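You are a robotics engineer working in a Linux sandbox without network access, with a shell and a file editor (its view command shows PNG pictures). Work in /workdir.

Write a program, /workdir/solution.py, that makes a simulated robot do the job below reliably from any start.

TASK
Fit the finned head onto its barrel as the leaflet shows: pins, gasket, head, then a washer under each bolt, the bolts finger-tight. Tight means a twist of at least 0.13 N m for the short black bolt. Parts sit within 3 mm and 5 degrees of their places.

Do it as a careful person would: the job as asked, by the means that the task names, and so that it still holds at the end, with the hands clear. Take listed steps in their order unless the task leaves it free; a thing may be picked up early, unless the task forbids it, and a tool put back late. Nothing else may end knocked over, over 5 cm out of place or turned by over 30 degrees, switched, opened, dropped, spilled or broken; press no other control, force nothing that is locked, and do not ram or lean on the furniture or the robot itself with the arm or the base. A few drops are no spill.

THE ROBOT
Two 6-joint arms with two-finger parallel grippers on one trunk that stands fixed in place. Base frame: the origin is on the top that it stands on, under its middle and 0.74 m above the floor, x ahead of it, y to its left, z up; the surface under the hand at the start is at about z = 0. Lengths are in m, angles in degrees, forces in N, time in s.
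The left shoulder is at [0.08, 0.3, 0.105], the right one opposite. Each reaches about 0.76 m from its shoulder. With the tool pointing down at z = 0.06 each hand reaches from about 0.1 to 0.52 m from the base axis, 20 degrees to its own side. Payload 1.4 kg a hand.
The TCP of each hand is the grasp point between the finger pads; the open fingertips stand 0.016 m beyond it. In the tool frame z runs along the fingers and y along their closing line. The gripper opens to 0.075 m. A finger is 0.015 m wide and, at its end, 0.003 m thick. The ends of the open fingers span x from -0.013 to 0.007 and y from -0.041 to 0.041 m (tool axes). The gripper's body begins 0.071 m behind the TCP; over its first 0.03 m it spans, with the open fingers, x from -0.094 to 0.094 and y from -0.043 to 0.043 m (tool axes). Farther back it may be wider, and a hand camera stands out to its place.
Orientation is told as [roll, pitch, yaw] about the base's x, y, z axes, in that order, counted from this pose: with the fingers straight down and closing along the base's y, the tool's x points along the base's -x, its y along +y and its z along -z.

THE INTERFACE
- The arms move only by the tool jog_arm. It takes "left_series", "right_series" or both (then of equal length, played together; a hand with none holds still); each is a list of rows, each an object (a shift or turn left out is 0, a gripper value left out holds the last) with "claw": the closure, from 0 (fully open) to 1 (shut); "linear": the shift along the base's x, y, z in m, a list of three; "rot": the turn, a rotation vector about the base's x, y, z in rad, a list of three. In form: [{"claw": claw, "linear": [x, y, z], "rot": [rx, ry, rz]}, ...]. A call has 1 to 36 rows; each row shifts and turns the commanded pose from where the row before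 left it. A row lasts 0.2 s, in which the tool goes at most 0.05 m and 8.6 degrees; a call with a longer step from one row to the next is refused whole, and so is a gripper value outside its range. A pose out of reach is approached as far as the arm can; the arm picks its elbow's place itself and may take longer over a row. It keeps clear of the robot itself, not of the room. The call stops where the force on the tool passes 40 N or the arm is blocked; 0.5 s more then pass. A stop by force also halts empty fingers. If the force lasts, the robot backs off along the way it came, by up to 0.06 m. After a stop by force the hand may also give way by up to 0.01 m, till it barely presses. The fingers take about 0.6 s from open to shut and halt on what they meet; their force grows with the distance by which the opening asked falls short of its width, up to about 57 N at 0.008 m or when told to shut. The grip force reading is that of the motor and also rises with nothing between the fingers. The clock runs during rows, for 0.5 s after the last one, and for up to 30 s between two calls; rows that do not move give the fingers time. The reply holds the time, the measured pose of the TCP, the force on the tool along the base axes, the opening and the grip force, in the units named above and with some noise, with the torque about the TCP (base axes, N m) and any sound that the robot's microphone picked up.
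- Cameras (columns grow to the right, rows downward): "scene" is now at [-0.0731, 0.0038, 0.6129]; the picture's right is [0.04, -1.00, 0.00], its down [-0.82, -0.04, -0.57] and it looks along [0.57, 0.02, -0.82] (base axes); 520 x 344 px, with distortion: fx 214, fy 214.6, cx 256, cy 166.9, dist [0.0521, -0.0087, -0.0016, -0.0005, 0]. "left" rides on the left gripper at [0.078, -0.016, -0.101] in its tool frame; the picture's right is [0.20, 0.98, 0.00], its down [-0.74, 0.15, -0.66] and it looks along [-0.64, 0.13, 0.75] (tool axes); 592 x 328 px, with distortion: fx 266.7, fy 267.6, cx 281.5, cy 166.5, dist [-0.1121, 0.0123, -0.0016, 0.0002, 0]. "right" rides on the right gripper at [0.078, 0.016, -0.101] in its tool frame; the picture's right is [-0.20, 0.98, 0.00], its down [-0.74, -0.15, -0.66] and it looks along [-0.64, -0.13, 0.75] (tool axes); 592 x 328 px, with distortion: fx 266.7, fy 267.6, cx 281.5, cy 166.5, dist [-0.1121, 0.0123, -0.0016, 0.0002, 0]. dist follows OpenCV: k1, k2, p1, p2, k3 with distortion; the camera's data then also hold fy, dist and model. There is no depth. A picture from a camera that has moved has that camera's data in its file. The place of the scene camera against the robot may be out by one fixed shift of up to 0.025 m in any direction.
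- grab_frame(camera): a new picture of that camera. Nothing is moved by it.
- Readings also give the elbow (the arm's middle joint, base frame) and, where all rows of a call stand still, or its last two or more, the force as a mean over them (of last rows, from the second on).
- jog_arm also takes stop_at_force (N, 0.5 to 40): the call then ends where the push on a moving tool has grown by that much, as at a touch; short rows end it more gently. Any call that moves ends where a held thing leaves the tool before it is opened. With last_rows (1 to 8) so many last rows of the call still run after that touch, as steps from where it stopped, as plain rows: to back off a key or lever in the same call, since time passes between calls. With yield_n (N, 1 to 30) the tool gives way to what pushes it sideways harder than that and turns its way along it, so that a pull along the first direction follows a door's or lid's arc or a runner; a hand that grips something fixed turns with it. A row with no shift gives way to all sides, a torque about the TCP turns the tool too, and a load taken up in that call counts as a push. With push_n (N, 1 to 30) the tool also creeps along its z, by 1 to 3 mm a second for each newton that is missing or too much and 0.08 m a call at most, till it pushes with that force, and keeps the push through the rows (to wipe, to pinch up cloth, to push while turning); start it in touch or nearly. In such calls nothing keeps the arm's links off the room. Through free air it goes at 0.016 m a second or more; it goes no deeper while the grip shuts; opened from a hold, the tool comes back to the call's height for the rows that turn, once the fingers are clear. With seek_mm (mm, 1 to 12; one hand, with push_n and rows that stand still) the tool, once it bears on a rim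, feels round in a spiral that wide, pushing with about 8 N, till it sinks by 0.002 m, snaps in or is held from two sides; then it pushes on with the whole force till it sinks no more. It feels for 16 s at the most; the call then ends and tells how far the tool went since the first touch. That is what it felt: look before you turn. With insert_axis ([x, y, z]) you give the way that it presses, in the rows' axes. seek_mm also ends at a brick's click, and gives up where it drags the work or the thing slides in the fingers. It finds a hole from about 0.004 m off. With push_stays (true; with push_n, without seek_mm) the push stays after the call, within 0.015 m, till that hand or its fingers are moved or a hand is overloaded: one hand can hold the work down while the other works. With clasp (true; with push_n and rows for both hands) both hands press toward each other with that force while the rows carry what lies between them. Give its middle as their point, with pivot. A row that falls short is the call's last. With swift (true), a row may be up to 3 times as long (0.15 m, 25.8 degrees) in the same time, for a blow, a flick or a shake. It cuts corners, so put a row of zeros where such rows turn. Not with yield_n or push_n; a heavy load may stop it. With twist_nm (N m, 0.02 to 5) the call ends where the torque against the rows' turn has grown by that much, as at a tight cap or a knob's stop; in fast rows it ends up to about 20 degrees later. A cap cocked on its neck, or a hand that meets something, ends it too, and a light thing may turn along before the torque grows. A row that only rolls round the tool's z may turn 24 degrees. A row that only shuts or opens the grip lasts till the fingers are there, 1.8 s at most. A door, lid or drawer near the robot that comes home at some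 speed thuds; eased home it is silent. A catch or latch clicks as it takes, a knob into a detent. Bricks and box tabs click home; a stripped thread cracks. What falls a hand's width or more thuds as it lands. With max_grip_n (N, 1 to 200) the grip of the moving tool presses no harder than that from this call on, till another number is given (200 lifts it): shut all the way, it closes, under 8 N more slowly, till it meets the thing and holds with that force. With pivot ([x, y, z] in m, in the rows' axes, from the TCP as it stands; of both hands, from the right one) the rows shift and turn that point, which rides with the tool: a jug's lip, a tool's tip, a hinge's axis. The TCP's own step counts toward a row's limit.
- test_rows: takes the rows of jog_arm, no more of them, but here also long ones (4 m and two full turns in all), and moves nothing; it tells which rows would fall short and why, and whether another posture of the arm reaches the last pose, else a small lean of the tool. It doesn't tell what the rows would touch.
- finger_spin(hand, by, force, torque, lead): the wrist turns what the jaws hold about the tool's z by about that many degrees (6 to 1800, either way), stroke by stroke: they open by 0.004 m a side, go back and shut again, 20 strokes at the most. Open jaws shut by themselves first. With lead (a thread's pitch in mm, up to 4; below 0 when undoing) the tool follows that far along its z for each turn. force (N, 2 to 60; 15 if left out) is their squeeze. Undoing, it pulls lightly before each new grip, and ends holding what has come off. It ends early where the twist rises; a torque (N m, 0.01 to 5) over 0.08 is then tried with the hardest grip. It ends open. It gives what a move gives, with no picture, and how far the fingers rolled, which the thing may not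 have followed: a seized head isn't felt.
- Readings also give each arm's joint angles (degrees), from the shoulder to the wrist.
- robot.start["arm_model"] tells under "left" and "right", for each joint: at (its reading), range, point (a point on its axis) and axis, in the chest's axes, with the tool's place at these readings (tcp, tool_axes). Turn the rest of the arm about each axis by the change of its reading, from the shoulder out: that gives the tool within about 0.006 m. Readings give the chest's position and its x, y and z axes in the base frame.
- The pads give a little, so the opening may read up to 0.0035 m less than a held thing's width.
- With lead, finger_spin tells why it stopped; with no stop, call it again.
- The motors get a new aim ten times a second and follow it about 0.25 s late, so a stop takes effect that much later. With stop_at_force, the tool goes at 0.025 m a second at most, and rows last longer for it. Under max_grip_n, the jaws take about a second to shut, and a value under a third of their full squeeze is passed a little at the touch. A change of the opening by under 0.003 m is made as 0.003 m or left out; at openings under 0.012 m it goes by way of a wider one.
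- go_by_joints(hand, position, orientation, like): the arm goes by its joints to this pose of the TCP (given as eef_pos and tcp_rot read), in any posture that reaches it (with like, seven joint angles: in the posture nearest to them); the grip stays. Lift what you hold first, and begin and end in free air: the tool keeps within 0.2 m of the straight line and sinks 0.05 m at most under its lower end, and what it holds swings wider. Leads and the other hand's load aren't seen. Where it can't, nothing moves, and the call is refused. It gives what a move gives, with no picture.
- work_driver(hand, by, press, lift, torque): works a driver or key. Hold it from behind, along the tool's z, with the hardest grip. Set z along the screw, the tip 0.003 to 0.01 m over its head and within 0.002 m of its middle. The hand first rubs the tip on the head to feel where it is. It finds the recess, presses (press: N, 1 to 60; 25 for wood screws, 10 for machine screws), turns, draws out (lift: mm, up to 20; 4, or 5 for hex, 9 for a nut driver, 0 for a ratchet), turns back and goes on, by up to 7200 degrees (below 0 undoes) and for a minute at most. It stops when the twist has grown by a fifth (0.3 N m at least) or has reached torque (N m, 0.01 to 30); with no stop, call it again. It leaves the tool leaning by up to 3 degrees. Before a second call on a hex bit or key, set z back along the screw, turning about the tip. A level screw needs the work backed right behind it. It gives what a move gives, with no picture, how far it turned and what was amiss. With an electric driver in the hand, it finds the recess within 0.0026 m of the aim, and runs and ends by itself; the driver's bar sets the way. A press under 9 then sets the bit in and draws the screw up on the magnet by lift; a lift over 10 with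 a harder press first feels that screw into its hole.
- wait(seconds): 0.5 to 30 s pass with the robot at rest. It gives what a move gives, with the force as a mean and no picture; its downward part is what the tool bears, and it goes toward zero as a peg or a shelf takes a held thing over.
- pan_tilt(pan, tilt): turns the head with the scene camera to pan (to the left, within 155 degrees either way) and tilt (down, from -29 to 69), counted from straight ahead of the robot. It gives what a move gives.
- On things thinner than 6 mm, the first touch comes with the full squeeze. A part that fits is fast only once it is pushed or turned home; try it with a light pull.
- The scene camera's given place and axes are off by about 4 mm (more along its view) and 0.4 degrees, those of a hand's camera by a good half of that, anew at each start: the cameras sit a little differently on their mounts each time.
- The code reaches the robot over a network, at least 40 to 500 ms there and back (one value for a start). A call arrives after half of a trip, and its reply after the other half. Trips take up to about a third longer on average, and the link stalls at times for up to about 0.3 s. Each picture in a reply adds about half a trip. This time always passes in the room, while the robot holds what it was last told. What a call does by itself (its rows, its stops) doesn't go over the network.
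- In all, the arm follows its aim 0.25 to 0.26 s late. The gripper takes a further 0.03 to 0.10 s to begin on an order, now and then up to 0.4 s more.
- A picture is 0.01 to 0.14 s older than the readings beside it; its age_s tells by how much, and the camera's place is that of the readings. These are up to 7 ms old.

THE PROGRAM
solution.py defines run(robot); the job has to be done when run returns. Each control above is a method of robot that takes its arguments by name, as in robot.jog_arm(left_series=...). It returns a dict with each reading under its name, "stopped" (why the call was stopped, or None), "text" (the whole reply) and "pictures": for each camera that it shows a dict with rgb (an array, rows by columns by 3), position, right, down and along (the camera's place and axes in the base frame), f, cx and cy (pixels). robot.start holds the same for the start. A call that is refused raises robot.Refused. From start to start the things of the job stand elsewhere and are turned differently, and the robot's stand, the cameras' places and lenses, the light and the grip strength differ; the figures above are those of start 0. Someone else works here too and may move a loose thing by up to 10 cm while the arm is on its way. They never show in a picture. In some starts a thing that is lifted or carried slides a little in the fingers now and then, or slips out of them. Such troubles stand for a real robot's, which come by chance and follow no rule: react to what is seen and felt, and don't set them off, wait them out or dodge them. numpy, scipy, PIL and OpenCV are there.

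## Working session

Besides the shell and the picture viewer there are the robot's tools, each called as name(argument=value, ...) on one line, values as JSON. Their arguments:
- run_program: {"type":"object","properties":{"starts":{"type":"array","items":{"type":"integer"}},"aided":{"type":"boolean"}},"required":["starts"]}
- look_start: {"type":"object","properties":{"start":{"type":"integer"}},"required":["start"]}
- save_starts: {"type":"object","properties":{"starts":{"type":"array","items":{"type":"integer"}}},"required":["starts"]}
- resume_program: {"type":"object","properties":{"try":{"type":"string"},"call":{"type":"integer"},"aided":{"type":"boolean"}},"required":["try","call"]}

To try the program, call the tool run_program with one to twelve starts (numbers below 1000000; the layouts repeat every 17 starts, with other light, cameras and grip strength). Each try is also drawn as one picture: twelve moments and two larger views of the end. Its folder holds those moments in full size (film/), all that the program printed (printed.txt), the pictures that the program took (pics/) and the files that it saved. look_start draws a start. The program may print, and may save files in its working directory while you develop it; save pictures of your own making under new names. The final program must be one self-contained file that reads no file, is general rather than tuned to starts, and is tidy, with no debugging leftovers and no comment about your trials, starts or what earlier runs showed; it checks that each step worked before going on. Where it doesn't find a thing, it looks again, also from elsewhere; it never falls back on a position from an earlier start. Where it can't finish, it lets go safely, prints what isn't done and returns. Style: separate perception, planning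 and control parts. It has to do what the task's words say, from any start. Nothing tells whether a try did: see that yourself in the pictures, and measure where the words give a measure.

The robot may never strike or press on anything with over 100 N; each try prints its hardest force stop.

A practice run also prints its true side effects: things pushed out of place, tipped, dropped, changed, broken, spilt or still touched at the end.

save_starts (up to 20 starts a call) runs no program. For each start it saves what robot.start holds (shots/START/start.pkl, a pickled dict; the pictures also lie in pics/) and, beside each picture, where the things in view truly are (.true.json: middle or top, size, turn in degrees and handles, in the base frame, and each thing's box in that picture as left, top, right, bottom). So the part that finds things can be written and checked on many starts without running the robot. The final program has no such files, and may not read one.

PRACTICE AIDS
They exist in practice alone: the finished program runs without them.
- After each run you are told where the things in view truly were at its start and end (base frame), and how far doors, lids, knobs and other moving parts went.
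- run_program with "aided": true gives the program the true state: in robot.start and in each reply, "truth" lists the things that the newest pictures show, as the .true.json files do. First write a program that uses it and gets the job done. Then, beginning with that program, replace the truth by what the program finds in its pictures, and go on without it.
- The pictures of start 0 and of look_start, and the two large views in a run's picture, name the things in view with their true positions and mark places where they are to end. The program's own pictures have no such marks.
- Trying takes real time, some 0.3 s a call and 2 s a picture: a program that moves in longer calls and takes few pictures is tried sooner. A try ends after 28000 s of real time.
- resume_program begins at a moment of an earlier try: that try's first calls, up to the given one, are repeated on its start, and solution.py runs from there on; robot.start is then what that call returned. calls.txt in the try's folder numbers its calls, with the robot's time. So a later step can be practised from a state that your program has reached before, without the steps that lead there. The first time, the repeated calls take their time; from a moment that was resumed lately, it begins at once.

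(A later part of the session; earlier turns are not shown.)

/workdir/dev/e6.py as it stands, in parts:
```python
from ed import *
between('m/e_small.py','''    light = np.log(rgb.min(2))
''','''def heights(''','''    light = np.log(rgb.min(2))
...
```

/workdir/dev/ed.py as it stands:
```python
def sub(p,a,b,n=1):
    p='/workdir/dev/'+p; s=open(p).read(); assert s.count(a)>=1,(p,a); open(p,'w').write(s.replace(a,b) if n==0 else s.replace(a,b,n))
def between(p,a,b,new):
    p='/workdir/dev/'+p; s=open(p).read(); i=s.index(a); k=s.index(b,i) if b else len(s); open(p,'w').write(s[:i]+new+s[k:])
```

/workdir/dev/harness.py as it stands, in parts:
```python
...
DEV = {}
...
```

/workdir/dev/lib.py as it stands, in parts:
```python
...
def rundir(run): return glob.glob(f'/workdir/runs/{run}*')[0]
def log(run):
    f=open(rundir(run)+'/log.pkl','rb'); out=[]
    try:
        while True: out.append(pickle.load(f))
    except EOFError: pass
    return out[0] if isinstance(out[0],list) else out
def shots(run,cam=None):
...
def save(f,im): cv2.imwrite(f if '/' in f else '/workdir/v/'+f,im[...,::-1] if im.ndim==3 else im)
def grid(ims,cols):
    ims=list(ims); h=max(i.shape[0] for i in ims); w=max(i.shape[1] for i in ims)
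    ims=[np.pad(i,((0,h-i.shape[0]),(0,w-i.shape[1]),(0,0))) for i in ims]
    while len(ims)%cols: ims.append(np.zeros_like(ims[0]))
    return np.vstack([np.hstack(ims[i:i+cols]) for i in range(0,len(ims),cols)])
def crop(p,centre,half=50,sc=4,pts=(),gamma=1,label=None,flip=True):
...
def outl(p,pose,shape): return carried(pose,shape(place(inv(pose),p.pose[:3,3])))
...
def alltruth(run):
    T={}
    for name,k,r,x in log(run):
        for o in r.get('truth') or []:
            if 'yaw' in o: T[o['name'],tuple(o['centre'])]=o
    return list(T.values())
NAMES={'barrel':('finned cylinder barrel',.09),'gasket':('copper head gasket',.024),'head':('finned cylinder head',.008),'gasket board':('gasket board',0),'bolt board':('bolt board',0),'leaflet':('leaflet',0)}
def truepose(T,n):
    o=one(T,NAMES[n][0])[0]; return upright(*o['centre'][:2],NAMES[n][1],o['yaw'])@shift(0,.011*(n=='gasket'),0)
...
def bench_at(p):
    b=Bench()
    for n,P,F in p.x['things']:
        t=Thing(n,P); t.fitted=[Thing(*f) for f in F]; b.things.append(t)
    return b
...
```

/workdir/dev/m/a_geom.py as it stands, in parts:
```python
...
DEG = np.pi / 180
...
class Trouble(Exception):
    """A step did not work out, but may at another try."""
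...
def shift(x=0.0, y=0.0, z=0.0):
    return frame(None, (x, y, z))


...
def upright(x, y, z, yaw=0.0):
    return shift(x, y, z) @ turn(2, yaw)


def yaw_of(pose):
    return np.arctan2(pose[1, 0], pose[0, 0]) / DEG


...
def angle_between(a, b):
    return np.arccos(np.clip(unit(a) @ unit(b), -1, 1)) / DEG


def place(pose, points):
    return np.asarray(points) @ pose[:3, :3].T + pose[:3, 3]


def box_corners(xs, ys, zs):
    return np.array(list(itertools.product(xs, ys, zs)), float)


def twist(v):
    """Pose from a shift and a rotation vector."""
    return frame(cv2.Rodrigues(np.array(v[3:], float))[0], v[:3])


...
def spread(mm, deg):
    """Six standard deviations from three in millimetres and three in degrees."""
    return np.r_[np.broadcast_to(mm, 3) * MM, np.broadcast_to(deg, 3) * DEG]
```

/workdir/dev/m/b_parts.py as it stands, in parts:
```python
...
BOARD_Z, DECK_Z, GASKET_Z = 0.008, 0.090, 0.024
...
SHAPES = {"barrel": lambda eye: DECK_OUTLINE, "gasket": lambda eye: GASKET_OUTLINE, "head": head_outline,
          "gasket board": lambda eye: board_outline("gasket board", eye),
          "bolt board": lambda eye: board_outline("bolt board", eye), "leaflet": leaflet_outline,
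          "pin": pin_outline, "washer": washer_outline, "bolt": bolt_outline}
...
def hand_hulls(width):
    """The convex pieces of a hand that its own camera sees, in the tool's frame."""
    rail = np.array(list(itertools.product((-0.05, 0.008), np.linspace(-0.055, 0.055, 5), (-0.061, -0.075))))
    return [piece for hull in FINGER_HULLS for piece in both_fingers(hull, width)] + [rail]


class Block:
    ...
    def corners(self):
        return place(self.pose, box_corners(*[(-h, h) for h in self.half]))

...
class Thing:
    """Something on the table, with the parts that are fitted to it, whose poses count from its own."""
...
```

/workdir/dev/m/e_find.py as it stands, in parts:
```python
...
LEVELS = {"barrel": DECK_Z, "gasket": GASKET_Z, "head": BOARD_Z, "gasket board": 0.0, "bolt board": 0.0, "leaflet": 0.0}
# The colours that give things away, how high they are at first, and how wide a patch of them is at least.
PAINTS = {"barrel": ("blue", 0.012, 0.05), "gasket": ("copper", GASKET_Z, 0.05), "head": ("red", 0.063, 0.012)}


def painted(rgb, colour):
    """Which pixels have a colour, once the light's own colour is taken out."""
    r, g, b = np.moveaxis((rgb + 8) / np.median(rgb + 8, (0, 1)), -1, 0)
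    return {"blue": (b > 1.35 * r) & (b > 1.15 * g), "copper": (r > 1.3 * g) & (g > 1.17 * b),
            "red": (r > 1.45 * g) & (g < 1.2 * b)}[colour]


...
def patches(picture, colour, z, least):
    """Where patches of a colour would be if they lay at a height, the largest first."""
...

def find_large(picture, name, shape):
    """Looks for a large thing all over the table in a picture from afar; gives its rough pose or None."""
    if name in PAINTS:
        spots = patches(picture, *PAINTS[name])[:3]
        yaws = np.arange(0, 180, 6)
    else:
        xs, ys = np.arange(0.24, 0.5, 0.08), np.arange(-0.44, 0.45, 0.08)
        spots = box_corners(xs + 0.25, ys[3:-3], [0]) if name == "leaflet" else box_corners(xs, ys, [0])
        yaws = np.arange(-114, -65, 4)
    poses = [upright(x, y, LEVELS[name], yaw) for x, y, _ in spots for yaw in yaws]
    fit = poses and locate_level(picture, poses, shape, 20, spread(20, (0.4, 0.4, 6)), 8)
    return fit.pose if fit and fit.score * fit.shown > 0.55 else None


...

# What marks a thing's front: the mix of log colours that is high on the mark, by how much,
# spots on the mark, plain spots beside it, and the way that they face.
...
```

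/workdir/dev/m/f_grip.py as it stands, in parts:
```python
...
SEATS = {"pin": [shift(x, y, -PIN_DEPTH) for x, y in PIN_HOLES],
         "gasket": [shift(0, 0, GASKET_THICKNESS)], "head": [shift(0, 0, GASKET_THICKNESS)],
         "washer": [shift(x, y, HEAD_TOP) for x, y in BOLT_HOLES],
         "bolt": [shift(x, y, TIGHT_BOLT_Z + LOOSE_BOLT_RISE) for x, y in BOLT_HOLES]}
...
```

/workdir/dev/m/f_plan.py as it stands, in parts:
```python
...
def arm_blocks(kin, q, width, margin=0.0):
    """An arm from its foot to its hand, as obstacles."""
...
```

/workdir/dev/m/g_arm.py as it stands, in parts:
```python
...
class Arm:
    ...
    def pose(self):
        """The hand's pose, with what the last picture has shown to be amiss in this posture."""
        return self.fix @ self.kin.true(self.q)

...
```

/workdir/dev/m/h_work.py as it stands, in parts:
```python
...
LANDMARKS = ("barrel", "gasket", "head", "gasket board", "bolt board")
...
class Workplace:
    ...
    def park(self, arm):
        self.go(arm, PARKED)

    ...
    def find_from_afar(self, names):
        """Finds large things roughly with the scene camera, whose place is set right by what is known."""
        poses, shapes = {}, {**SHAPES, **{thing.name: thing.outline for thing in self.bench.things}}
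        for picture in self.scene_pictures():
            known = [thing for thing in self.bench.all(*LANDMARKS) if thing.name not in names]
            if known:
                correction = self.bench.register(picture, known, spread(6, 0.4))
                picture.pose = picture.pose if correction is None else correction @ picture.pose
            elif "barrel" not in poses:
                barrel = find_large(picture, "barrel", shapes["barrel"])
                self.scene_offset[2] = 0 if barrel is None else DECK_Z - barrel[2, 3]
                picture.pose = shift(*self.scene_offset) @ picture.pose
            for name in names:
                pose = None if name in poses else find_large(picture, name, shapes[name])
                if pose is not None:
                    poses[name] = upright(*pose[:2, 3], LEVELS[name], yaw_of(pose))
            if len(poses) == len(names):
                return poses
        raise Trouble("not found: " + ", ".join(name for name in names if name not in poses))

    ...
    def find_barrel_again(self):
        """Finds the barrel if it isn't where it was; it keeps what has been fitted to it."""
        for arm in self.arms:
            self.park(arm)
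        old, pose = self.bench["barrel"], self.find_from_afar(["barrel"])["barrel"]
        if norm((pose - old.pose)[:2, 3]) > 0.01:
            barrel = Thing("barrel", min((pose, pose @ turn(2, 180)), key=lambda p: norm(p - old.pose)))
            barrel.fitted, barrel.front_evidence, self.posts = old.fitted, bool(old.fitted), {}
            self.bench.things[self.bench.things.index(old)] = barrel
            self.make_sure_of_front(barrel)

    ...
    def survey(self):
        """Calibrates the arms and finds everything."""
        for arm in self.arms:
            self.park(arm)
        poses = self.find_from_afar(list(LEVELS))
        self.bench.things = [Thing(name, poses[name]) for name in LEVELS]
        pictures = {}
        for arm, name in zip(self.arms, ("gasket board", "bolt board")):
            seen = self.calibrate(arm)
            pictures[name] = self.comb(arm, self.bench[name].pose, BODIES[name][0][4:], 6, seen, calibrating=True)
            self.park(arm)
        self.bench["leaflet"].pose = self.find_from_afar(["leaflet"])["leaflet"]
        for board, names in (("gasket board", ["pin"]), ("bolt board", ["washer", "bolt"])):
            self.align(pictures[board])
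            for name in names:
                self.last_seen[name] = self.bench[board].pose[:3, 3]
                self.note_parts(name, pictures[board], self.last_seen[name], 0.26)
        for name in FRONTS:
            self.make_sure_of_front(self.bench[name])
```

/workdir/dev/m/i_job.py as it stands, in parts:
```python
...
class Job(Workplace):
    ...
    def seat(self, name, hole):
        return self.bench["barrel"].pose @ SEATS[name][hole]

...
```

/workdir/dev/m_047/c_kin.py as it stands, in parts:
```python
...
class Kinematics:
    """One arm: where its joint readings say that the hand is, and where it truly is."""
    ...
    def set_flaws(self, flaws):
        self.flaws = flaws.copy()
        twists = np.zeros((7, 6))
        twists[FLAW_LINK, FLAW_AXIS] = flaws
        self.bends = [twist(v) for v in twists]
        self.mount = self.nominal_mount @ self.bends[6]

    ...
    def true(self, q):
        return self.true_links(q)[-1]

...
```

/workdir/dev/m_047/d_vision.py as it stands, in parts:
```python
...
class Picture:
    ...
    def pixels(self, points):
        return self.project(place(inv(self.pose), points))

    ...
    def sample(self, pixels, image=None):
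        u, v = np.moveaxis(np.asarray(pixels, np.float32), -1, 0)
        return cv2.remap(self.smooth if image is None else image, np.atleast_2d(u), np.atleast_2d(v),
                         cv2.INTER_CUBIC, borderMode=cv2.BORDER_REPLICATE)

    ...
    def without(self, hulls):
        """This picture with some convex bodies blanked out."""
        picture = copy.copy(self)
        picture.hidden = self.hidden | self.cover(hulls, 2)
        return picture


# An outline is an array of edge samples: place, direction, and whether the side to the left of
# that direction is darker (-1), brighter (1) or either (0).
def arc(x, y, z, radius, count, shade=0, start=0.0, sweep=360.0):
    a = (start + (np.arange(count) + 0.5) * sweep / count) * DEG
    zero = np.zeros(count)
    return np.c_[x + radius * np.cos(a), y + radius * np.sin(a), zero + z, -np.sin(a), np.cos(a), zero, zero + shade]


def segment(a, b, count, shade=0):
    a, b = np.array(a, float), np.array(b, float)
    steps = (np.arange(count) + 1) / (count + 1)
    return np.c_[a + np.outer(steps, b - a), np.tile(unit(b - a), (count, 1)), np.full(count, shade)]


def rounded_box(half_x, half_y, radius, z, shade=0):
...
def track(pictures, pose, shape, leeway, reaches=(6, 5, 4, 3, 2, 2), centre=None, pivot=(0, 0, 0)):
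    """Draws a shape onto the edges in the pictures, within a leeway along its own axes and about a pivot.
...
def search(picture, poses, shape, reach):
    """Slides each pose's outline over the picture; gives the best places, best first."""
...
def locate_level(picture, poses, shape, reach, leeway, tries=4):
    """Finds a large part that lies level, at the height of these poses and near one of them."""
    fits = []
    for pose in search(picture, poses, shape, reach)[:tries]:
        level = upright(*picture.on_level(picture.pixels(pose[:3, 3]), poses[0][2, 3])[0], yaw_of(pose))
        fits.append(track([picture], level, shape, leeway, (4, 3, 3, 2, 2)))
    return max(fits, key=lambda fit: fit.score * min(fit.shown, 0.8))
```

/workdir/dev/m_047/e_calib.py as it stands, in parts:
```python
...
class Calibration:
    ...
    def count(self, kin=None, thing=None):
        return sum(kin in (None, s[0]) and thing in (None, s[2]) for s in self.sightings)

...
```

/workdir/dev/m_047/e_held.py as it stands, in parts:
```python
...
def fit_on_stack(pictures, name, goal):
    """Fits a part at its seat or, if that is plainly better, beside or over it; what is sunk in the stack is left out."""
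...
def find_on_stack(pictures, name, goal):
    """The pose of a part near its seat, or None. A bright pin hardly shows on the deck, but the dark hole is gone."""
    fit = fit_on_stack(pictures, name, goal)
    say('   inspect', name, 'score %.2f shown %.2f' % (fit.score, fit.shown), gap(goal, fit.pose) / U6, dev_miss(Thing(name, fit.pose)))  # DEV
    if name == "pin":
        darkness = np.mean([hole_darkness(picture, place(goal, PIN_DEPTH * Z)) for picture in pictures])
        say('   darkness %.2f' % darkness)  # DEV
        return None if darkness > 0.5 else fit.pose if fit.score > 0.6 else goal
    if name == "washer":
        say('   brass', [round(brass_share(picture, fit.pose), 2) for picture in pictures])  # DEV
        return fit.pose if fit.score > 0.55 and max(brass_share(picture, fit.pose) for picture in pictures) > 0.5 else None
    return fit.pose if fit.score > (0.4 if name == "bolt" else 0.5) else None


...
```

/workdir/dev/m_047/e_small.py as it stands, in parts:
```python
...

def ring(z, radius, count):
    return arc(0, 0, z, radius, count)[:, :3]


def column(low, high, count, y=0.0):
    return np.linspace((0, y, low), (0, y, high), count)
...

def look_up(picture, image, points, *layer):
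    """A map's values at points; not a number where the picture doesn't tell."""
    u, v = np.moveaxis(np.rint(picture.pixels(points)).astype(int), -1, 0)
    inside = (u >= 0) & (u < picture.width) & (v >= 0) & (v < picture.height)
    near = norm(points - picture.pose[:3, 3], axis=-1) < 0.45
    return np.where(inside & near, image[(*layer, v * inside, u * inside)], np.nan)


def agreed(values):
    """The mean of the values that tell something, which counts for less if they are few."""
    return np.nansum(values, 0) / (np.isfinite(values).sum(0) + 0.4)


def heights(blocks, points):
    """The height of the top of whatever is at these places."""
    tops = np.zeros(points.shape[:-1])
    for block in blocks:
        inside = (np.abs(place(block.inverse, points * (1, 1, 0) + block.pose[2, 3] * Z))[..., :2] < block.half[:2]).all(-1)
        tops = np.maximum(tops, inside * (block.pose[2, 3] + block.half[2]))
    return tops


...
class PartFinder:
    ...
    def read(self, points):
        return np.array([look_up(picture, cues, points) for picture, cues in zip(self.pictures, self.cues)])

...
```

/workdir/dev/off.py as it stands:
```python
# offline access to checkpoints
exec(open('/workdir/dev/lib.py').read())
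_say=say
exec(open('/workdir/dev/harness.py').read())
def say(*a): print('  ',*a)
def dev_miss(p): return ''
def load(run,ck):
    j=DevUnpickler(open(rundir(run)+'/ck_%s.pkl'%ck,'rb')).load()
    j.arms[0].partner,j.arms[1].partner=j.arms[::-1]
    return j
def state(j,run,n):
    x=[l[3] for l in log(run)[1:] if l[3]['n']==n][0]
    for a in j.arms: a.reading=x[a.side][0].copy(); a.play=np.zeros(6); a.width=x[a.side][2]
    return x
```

```bash
cd /workdir/runs; grep -E "INJECT|trying|   at \[|PLAN|GAVE|=====|Error|stop\]|gripped|big" 048_start111/out.txt | cut -c1-190 | head -60
```

```text
[57 142s c21] ===== 0 pin 0
[57 142s c29] PLAN pin right cost 6.2  at [ 281.55 -256.95   15.98] tilt -6 -> 60
trying again, because a pin isn't where it was
   at [('persist', 2717), ('fit_part', 2635), ('fetch', 2381), ('approach', 2301)]
[84 230s c46] PLAN pin right cost 6.9  at [ 325.28 -301.67   13.29] tilt -30 -> 60
trying again, because the hand doesn't get to the pin
   at [('persist', 2717), ('fit_part', 2635), ('fetch', 2381), ('approach', 2317)]
[92 261s c56] PLAN pin right cost 8.0  at [ 294.87 -275.94   13.46] tilt 46 -> -45
trying again, because a pin isn't where it was
   at [('persist', 2717), ('fit_part', 2635), ('fetch', 2381), ('approach', 2301)]
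[168 492s c80] PLAN pin left cost 0.1  at [361.41 343.6   12.76] tilt 25 -> 25
[179 517s c80]    gripped 0.009
   [stop] 262 jog_arm stopped in row 4 (left hand): it sank and bears again, or is held from two sides; the commanded pose is now the measured one
trying again, because the pin doesn't go in
   at [('persist', 2717), ('fit_part', 2636), ('fit_in', 2526)]
[276 858s c88] PLAN pin left cost 0.4  at [339.28 240.32  12.71] tilt 19 -> 15
trying again, because a pin isn't where it was
   at [('persist', 2717), ('fit_part', 2635), ('fetch', 2381), ('approach', 2301)]
[289 890s c92] PLAN pin left cost 1.2  at [176.19 372.47  11.87] tilt 5 -> 5
[297 908s c93]    gripped 0.0088
trying again, because the pin isn't on its seat
   at [('persist', 2717), ('fit_part', 2638)]
[334 1013s c100] PLAN pin right cost 3.6  at [294.96 106.58  94.23] tilt -46 -> 44
[346 1042s c100]    gripped 0.0086
   [stop] 360 jog_arm stopped in row 4 (right hand): it sank and bears again, or is held from two sides; the commanded pose is now the measured one
[367 1087s c103] ===== 1 pin 1
[367 1087s c107] PLAN pin right cost 7.9  at [ 323.41 -301.3    13.07] tilt -30 -> 60
trying again, because the hand doesn't get to the pin
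   at [('persist', 2717), ('fit_part', 2635), ('fetch', 2381), ('approach', 2317)]
AssertionError: too many retries
```

```bash
cd /workdir/runs; head -60 048_start111/out.txt | cut -c1-190; cd ../dev; cat > t1.py <<'E'
from lib import *
r='048_start111'; L=log(r); T=alltruth(r)
for n in NAMES: 
    P=truepose(T,n); print(n,P[:3,3]*1e3,yaw_of(P))
for k in (13,16,22,28,40,56):
    x=[l[3] for l in L[1:] if l[3]['n']==k][0]
    print(k,[(n,(P[:3,3]*1e3).round(),round(yaw_of(P))) for n,P,_ in x['things']])
E
python3 t1.py
```

```text
[38 84s c7] gasket board score 0.26 shown 0.98 [-1.   20.62  1.02  0.08 -0.25  3.1 ]
[51 116s c9]    register 5 101 score 0.65 [ 0.24  0.08 -0.02 -0.31 -0.93 -0.27]
[51 116s c12]    candidate pin 0.83 [ 281.55 -256.95   15.98] L {vs true [ 105.2 -627.2   -4.1] tilt 0}
[51 116s c12]    candidate pin 0.80 [ 294.87 -275.94   13.46] L {vs true [ 118.5 -646.2   -6.6] tilt 0}
[51 116s c12]    candidate pin 0.72 [ 276.77 -229.81   20.02]  {vs true [ 100.4 -600.    -0. ] tilt 0}
[51 116s c12]    candidate pin 0.72 [ 302.81 -253.86   21.13] L {vs true [ 126.4 -624.1    1.1] tilt 0}
[51 116s c12]    candidate pin 0.61 [ 272.21 -179.17   51.81]  {vs true [  95.8 -549.4   31.8] tilt 0}
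[51 116s c12]    register 5 376 score 0.64 [ 0.45 -0.05  0.05  0.01 -0.01 -0.03]
[51 116s c14]    candidate washer 1.19 [ 217.97 -303.04   17.99]  {vs true [-2.4 -0.2 -0.1] tilt 0}
[51 116s c14]    candidate washer 1.17 [ 218.27 -253.02   17.97]  {vs true [-2.1 -0.2 -0.1] tilt 0}
[51 116s c14]    candidate washer 1.14 [ 277.97 -303.37   18.05]  {vs true [-2.4 -0.6  0. ] tilt 0}
[51 116s c14]    candidate washer 0.89 [ 278.33 -253.36   17.98]  {vs true [-2.  -0.6 -0.1] tilt 0}
[51 116s c14]    candidate washer 0.67 [ 221.7  -255.39   10.02]  {vs true [ 1.3 -2.6 -8. ] tilt 0}
[51 116s c19]    candidate bolt 1.03 [ 348.51 -222.82   36.98]  {vs true [-1.9 -1.  -0.1] tilt 0}
[51 116s c19]    candidate bolt 0.95 [ 326.64 -304.24   17.1 ] L {vs true [-2.7 -1.4  1.1] tilt 83}
[51 116s c19]    candidate bolt 0.91 [ 349.42 -122.35   37.2 ]  {vs true [-0.9 -0.6  0.2] tilt 0}
[51 116s c19]    candidate bolt 0.89 [ 344.2  -347.22    8.79] L {vs true [-3.2 -1.4  0.8] tilt 83}
[57 142s c21] CHECKPOINT s0 call 57
[57 142s c21] ===== 0 pin 0
[57 142s c29] PLAN pin right cost 6.2  at [ 281.55 -256.95   15.98] tilt -6 -> 60
[59 157s c29]    confirm 0.18 [ 0.45 -0.23 -0.26] {vs true [ -72.2 -596.8   -4.3] tilt 0}
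trying again, because a pin isn't where it was
   at [('persist', 2717), ('fit_part', 2635), ('fetch', 2381), ('approach', 2301)]
[68 184s c30]    register 5 375 score 0.65 [ 0.95  0.48  0.57  0.28 -0.27  0.21]
[76 206s c34]    register 5 270 score 0.66 [ 0.03 -0.68  0.15  0.03 -0.1  -0.07]
[84 230s c36]    register 5 263 score 0.54 [ 0.5  -0.18 -0.18  0.12 -0.14  0.15]
[84 230s c38]    candidate pin 0.73 [ 325.28 -301.67   13.29] L {vs true [ -28.  -640.8   -6.7] tilt 0}
[84 230s c46] PLAN pin right cost 6.9  at [ 325.28 -301.67   13.29] tilt -30 -> 60
[86 248s c46]    register 5 127 score 0.56 [-0.58  0.41  0.41  0.01 -0.02  0.09]
[86 248s c46]    confirm 0.69 [-1.81  0.78 -0.11] {vs true [ -30.1 -640.1   -6.8] tilt 0}
[88 252s c46]    register 5 101 score 0.64 [-0.27  0.61  0.25  0.16  0.05  0.1 ]
[88 252s c46]    confirm 0.71 [ 0.25 -0.28 -0.11] {vs true [ -29.9 -640.4   -6.9] tilt 0}
[90 256s c46]    at grip [ 0.47 -0.19 23.33  1.65  0.06 -0.76] F [ 0.2 -6.4 11.1]
trying again, because the hand doesn't get to the pin
   at [('persist', 2717), ('fit_part', 2635), ('fetch', 2381), ('approach', 2317)]
[92 261s c56] PLAN pin right cost 8.0  at [ 294.87 -275.94   13.46] tilt 46 -> -45
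[94 279s c57]    confirm 0.04 [1.99 0.31 0.18] {vs true [ -56.5 -614.8   -6.3] tilt 0}
trying again, because a pin isn't where it was
   at [('persist', 2717), ('fit_part', 2635), ('fetch', 2381), ('approach', 2301)]
[103 312s c59]    register 5 227 score 0.53 [ 0.11 -0.43  0.12  0.17 -0.16  0.07]
[103 312s c59]    register 5 211 score 0.50 [ 0.32  0.85  0.66  0.31 -0.09  0.24]
[127 380s c66]    register 5 169 score 0.64 [-0.76 -0.06  0.65  0.12  0.19  0.11]
[135 402s c69]    register 5 203 score 0.56 [ 0.66  0.13  1.27  0.09 -0.39  0.02]
[135 402s c69]    register 5 276 score 0.58 [-0.22  0.45  0.67  0.14 -0.36  0.19]
[135 402s c69]    register 5 258 score 0.63 [ 0.12 -0.24 -0.43  0.06 -0.12  0.12]
[143 424s c71]    register 5 167 score 0.63 [-0.16 -1.44  2.01 -0.22 -0.46  0.  ]
[143 424s c71]    register 5 41 score 0.57 [ 0.18 -0.92 -0.74  0.44 -0.17 -0.21]
[168 492s c78]    candidate pin 0.69 [361.41 343.6   12.76]  {vs true [186.1 -26.5  -7.2] tilt 0}
[168 492s c80] PLAN pin left cost 0.1  at [361.41 343.6   12.76] tilt 25 -> 25
[170 500s c80]    confirm 0.59 [-0.8  -1.86 -0.  ] {vs true [ 7.3  2.6 -7.2] tilt 0}
[172 503s c80]    confirm 0.69 [-0.03 -0.17  0.15] {vs true [ 7.2  2.4 -7.1] tilt 0}
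[178 515s c80]    at grip [-1.45 -0.06 -0.61  0.07  0.6   0.02] F [-0.5  0.5 -0.9]
[179 517s c80]    gripped 0.009
[182 527s c83]    view merit 3.00 sight [ 0.16  0.24 -0.15]
[185 532s c83]    slipped? support 0.09 -> 0.30 [-1.6   1.07  3.83  0.4   5.31 -0.03]
[185 532s c83]    measure pin score 0.45 shown 0.28 [0. 0. 0. 0. 0. 0.] {vs true [ 4.4 -3.2 -2.9] tilt 1}
[195 548s c83]    miss [-0.1  -0.2   0.48 -0.26 -0.49  0.91] {vs true [ 4.5 -3.  -2. ] tilt 5}
[196 552s c83]    lowered to 9.2 F [-3.9  3.8 10.3] [0.18 0.26] 0.009
[197 569s c83]    sought to 9.3 [0.42 0.56] 0.009
[198 586s c83]    sought to 9.3 [1.02 1.21] 0.009
barrel [289.  75.  90.] 112.0
gasket [271.   382.19  24.  ] -89.0
head [ 248. -136.    8.] -90.0
gasket board [259. 347.   0.] -89.0
bolt board [ 268. -191.    0.] -90.0
leaflet [511.  12.   0.] -87.0
13 [('barrel', array([288.,  67.,  90.]), 112), ('gasket', array([268., 371.,  24.]), 91), ('head', array([ 248., -144.,    8.]), 90), ('gasket board', array([ 514., -125.,    0.]), -101), ('bolt board', array([ 267., -196.,    0.]), -90), ('leaflet', array([512.,   5.,   0.]), -87)]
16 [('barrel', array([294.,  67.,  90.]), 109), ('gasket', array([275., 371.,  24.]), 91), ('head', array([ 255., -143.,    8.]), 90), ('gasket board', array([ 521., -125.,    0.]), -101), ('bolt board', array([ 274., -196.,    0.]), -90), ('leaflet', array([519.,   5.,   0.]), -87)]
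22 [('barrel', array([297.,  65.,  90.]), 112), ('gasket', array([279., 370.,  24.]), 91), ('head', array([ 254., -145.,    8.]), 90), ('gasket board', array([ 525., -126.,    0.]), -101), ('bolt board', array([ 273., -200.,    0.]), -90), ('leaflet', array([523.,   3.,   0.]), -87)]
28 [('barrel', array([296.,  66.,  90.]), 112), ('gasket', array([279., 370.,  24.]), 91), ('head', array([ 254., -145.,    8.]), 90), ('gasket board', array([ 525., -126.,    0.]), -101), ('bolt board', array([ 273., -200.,    0.]), -90), ('leaflet', array([523.,   3.,   0.]), -87)]
40 [('barrel', array([297.,  69.,  90.]), 112), ('gasket', array([276., 373.,  24.]), 91), ('head', array([ 255., -142.,    8.]), 90), ('gasket board', array([ 522., -123.,    0.]), -101), ('bolt board', array([ 274., -197.,   -0.]), -90), ('leaflet', array([520.,   7.,   0.]), -87)]
56 [('barrel', array([295.,  69.,  90.]), 112), ('gasket', array([278., 377.,  24.]), -89), ('head', array([ 253., -142.,    8.]), -90), ('gasket board', array([ 522., -123.,    0.]), -101), ('bolt board', array([ 273., -197.,   -0.]), -90), ('leaflet', array([519.,   5.,   0.]), -86), ('pin', array([ 287., -267.,   11.]), 120), ('pin', array([ 286., -284.,   13.]), 41), ('washer', array([ 218., -303.,   16.]), 0), ('washer', array([ 218., -253.,   16.]), 0), ('washer', array([ 278., -303.,   16.]), 0), ('washer', array([ 278., -253.,   16.]), 0), ('bolt', array([ 349., -223.,    8.]), 0), ('bolt', array([ 339., -330.,   13.]), 110), ('bolt', array([ 350., -122.,    8.]), 0), ('bolt', array([ 317., -339.,    5.]), -20)]
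```

```bash
cd /workdir/dev; rm -f ../v/a.png; cat > t1.py <<'E'
from lib import *
r='048_start111'; S=[p for p in shots(r,'scene')]; T=alltruth(r); p=S[0]
b=find_large(p,'barrel',SHAPES['barrel']); p.pose=shift(0,0,DECK_Z-b[2,3])@p.pose
n='gasket board'; sh=SHAPES[n]
f=find_large(p,n,sh); tp=shift(0,-.008,0)@truepose(T,n)
for P in (f,tp):
    fit=locate_level(p,[upright(*P[:2,3],0,yaw_of(P))],sh,20,spread(20,(.4,.4,6)),8); print(fit.score,fit.shown,fit.pose[:3,3],yaw_of(fit.pose))
save('a.png',crop(p,(260,172),(260,172),2,[outl(p,f,sh),outl(p,fit.pose,sh)]))
E
python3 t1.py
```

```text
0.5560165975103735 1.0 [ 0.51 -0.12 -0.  ] -100.8959945484534
0.7658862876254181 1.0 [ 0.26  0.34 -0.  ] -88.89382764587813
```

View /workdir/v/a.png

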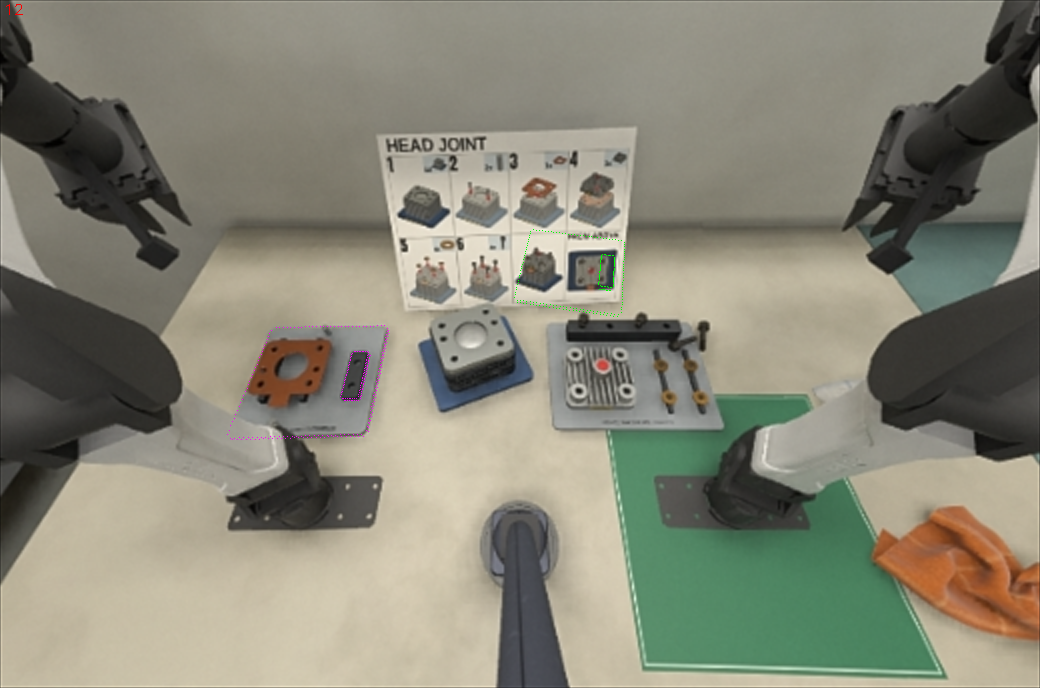

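```bash
cd /workdir/dev; cat > t1.py <<'E'
from ed import *
e='m/e_find.py'
between(e,"def find_large(","# What marks a thing's front",'''def find_large(picture, name, shape, found):
    """Looks for a large thing in a picture from afar, for a board round the part that it bears; gives its pose or None."""
    if name in PAINTS:
        spots, yaws = patches(picture, *PAINTS[name])[:3], np.arange(0, 180, 6)
    elif name in BORNE:
        steps, yaws = np.arange(-0.09, 0.1, 0.06), np.arange(-114, -65, 4)
        spots = box_corners(steps, steps, [0]) + found[BORNE[name]][:3, 3] if BORNE[name] in found else []
    else:
        spots, yaws = box_corners(np.arange(0.49, 0.75, 0.08), np.arange(-0.2, 0.21, 0.08), [0]), np.arange(-114, -65, 4)
    poses = [upright(x, y, LEVELS[name], yaw) for x, y, _ in spots for yaw in yaws]
    fit = poses and locate_level(picture, poses, shape, 20, spread(20, (0.4, 0.4, 6)), 8)
    return fit.pose if fit and fit.score * fit.shown > 0.55 else None


def paint_share(pictures, name, pose):
    """How much of a plate's coloured face has that colour in the pictures."""
    shares = [look_up(picture, np.where(picture.hidden, np.nan, painted(picture.smooth, PAINTS[name][0])),
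                      place(pose, PAINTED_SPOTS[name])) for picture in pictures]
    return agreed(np.concatenate(shares))


def find_aslant(pictures, name):
    """Looks for a plate that may lie aslant, on the table or on the stack; gives its pose or None."""
    (colour, height, least), shape = PAINTS[name], SHAPES[name]
    top = height - LEVELS[name]
    for angles, levels in (((11,), (0.012, DECK_Z + 0.01)), ((25, 39, 53), (0.04,))):
        tilts = [twist(np.r_[0, 0, 0, v]) for angle in angles for v in ring(0, angle * DEG, 3 + angle // 4)] + [np.eye(4)]
        fits = []
        for picture, level in itertools.product(pictures, levels):
            for spot in patches(picture, colour, level + top, 0.5 * least)[:2]:
                poses = [shift(*spot) @ tilt @ upright(0, 0, -top, yaw) for tilt in tilts for yaw in range(0, 180, 9)]
                fits += [track([picture], pose, shape, spread(10, 6)) for pose in search(picture, poses, shape, 32)[:4]]
        fits = [track(pictures, fit.pose, shape, spread(8, 4), (8, 6, 5, 4, 3, 2, 2))
                for fit in sorted(fits, key=lambda fit: -fit.support)[:10]]
        best = max((fit for fit in fits if paint_share(pictures, name, fit.pose) > 0.5), key=lambda fit: fit.support, default=None)
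        best and say('   aslant %.2f %.2f paint %.2f tilt %.1f' % (best.support, best.shown, paint_share(pictures, name, best.pose), angle_between(best.pose[:3, 2], Z)), best.pose[:3, 3] * 1e3, dev_miss(Thing(name, best.pose)))  # DEV
        if best and best.support > 0.48:
            return best.pose
    return None


''')
sub(e,'''"head": ("red", 0.063, 0.012)}
''','''"head": ("red", 0.063, 0.012)}
PAINTED_SPOTS = {"gasket": np.vstack([rounded_box(0.0525, 0.0485, 0.009, 0)[::4, :3], ring(0, 0.0305, 16)]),
                 "head": ring(0.0555, 0.005, 12)}
BORNE = {"gasket board": "gasket", "bolt board": "head"}
''')
sub('m/e_small.py','''def ring(z, radius, count):
    return arc(0, 0, z, radius, count)[:, :3]


''','')
sub('m/d_vision.py','''def segment(''','''def ring(z, radius, count):
    return arc(0, 0, z, radius, count)[:, :3]


def segment(''')
s=open('m/e_small.py').read(); i=s.index('def look_up('); k=s.index('def heights('); blk=s[i:k]
open('m/e_small.py','w').write(s[:i]+s[k:])
sub('m/d_vision.py',"# An outline is an array of edge samples",blk+"# An outline is an array of edge samples")
sub('m/e_held.py','''    return fit.pose if fit.score > (0.4 if name == "bolt" else 0.5) else None
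''','''    name == "gasket" and say('   copper %.2f' % paint_share(pictures, name, fit.pose))  # DEV
    if name == "gasket" and paint_share(pictures, name, fit.pose) < 0.75:     # the bare deck has the same outline
        return None
    return fit.pose if fit.score > (0.4 if name == "bolt" else 0.5) else None
''')
h='m/h_work.py'
sub(h,'find_large(picture, "barrel", shapes["barrel"])','find_large(picture, "barrel", shapes["barrel"], poses)')
sub(h,'find_large(picture, name, shapes[name])','find_large(picture, name, shapes[name], poses)')
sub(h,'''            self.park(arm)
        poses = self.find_from_afar(list(LEVELS))
''','''            self.park(arm)
        self.scene_offset, self.posts = np.zeros(3), {}
        poses = self.find_from_afar(list(LEVELS))
''')
sub(h,'''calibrating=True)
            self.park(arm)
''','''calibrating=True)
            self.park(arm)
            if not self.calibration.count(thing=self.bench[name]):
                raise Trouble(f"the hand's camera doesn't find the {name}")
''')
E
python3 t1.py; cat > t2.py <<'E'
exec(open('off.py').read())
import os
# 1: sightings per landmark; 2: scene search; 3: copper share at inspections
for d in sorted(glob.glob('/workdir/runs/04[678]*')):
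    r=os.path.basename(d); j=load(r,'s0'); out=[r,[j.calibration.count(thing=j.bench[n]) for n in LANDMARKS]]
    L=log(r); T=alltruth(r); S=shots(r); p=[q for q in S if q.cam=='scene'][0]
    b=find_large(p,'barrel',SHAPES['barrel'],{}); p.pose=shift(0,0,DECK_Z-b[2,3])@p.pose; F={}
    for n in LEVELS:
        f=find_large(p,n,SHAPES[n],F)
        if f is not None: F[n]=f
    off=(F['barrel']-truepose(T,'barrel'))[:2,3]
    out.append([round(norm((F[n]-truepose(T,n))[:2,3]-off)*1e3) if n in F else None for n in list(LEVELS)[1:]])
    import re
    for line in open(d+'/out.txt'):
        if 'inspect gasket' in line:
            n=int(line[1:].split()[0]); q=[q for q in S if q.n<=n][-1]; B=bench_at(q); seat=B['barrel'].pose@SEATS['gasket'][0]
            o=q.x['left' if q.cam=='right' else 'right']; k=Kinematics('left' if q.cam=='right' else 'right'); k.set_flaws(o[1])
            q=q.without([place(k.true(o[0]),h) for h in hand_hulls(o[2])]+[b.corners() for b in arm_blocks(k,o[0],o[2])[4:6]])
            f=fit_on_stack([q],'gasket',seat); out.append('%.2f/%.2f'%(f.score,paint_share([q],'gasket',f.pose)))
    print(*out,flush=True)
E
OMP_NUM_THREADS=1 timeout 570 python3 t2.py
```

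```text
046_start53 [6, 5, 2, 6, 5] [0, 2, 2, 2, 3] 0.91/0.97
046_start56 [8, 4, 5, 6, 6] [1, 2, 1, 3, 4] 0.79/0.95
046_start59 [8, 6, 4, 7, 6] [1, 1, 1, 4, 2] 0.69/0.84
046_start62 [7, 5, 4, 4, 5] [2, 2, 1, 3, 4] 0.73/0.93
046_start63 [8, 5, 5, 6, 5] [4, 3, 3, 4, 5] 0.88/0.97
046_start64 [7, 5, 4, 7, 5] [2, 0, 3, 3, 1] 0.77/0.99
046_start65 [7, 6, 5, 6, 6] [5, 1, 2, 3, 3] 0.84/0.97
046_start67 [7, 4, 4, 7, 6] [4, 2, 1, 3, 4] 0.70/0.83
046_start71 [10, 5, 3, 6, 6] [1, 1, 3, 1, 3] 0.62/0.76
046_start72 [7, 7, 4, 7, 4] [2, 1, 4, 3, 2] 0.75/0.83
046_start74 [7, 5, 6, 5, 5] [2, 3, 4, 4, 4] 0.81/0.88
046_start78 [10, 6, 5, 6, 6] [1, 0, 3, 4, 3] 0.84/0.95
047_start85 [8, 5, 6, 7, 7] [4, 6, 1, 7, 4] 0.76/0.88
047_start86 [9, 5, 3, 5, 6] [1, 2, 3, 3, 4] 0.80/0.91
047_start87 [7, 6, 3, 6, 5] [1, 1, 2, 3, 4] 0.86/0.97
047_start88 [6, 3, 2, 4, 5] [2, 2, 4, 3, 3] 0.86/0.99
047_start89 [6, 6, 3, 7, 6] [1, 1, 1, 4, 2] 0.76/0.95
047_start90 [7, 5, 5, 6, 5] [1, 4, 2, 4, 3] 0.83/0.95
047_start91 [8, 7, 5, 6, 5] [3, 2, 3, 6, 4] 0.89/0.97
047_start92 [10, 6, 5, 7, 7] [1, 1, 1, 2, 2] 0.80/0.95
047_start94 [11, 6, 3, 7, 7] [3, 2, 4, 3, 1] 0.77/0.85
047_start95 [8, 6, 4, 7, 6] [2, 1, 3, 4, 3] 0.88/0.97
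047_start96 [7, 6, 5, 6, 5] [1, 1, 1, 4, 2] 0.78/0.93
047_start99 [7, 5, 4, 6, 6] [1, 4, 2, 4, 8] 0.80/0.95
048_start102 [7, 6, 5, 6, 6] [3, 5, 5, 5, 8] 0.52/0.34
048_start103 [9, 6, 3, 7, 7] [2, 2, 3, 3, 5] 0.83/0.92
048_start104 [8, 7, 2, 7, 5] [4, 1, 3, 2, 3] 0.71/0.56
048_start105 [7, 4, 4, 5, 5] [2, 1, 4, 2, 3] 0.70/0.00
048_start106 [7, 6, 2, 6, 6] [2, 2, 2, 4, 3] 0.69/0.00
048_start107 [7, 4, 5, 7, 6] [2, 3, 0, 3, 3] 0.70/0.00
048_start108 [6, 7, 4, 6, 6] [2, 0, 3, 4, 3] 0.68/0.00
048_start109 [9, 6, 6, 4, 7] [2, 1, 3, 3, 2] 0.63/0.06
048_start110 [7, 6, 5, 7, 6] [2, 1, 2, 4, 2] 0.62/0.02
048_start111 [13, 1, 6, 0, 10] [4, 1, 3, 3, 2]
048_start112 [9, 4, 4, 6, 6] [3, 1, 3, 3, 2] 0.72/0.00
048_start113 [8, 5, 4, 5, 5] [1, 1, 1, 3, 3] 0.65/0.00
```

```bash
cd /workdir/dev; rm -f ../v/a.png; cat > t2.py <<'E'
exec(open('off.py').read())
ims=[]
for r in ('048_start104','046_start71','046_start72','046_start67','048_start102','047_start94'):
    d=rundir(r); S=shots(r)
    for line in open(d+'/out.txt'):
        if 'inspect gasket' in line:
            n=int(line[1:].split()[0]); q=[q for q in S if q.n<=n][-1]; B=bench_at(q); seat=B['barrel'].pose@SEATS['gasket'][0]
            o=q.x['left' if q.cam=='right' else 'right']; k=Kinematics('left' if q.cam=='right' else 'right'); k.set_flaws(o[1])
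            q=q.without([place(k.true(o[0]),h) for h in hand_hulls(o[2])]+[b.corners() for b in arm_blocks(k,o[0],o[2])[4:6]])
            f=fit_on_stack([q],'gasket',seat); P=place(f.pose,PAINTED_SPOTS['gasket'])
            v=look_up(q,np.where(q.hidden,np.nan,painted(q.smooth,'copper')),P)
            ims.append(crop(q,seat[:3,3],(85,70),2,[P[v==1],P[v==0]],label=r[-3:]))
            c=q.sample(q.pixels(P))[0]; m=np.median(q.smooth+8,(0,1)); print(r,m,np.median(c[v==1],0),np.median(c[v==0],0))
save('a.png',grid(ims,3))
E
python3 t2.py
```

```text
048_start104 [160.45 157.1  148.55] [137.07  90.13  67.41] [138.06  99.46  80.74]
046_start71 [87.78 80.76 74.21] [97.8  58.41 42.07] [124.05  93.51  73.52]
046_start72 [182.01 175.27 158.33] [146.78  88.    55.83] [155.8  131.39 104.41]
046_start67 [153.7  154.91 151.78] [121.28  78.47  58.77] [105.65  75.24  62.91]
048_start102 [160.1  161.85 154.46] [144.89  85.65  51.77] [136.31 139.32 133.21]
047_start94 [122.29 121.66 113.04] [104.19  63.55  45.43] [112.02  78.17  62.38]
```

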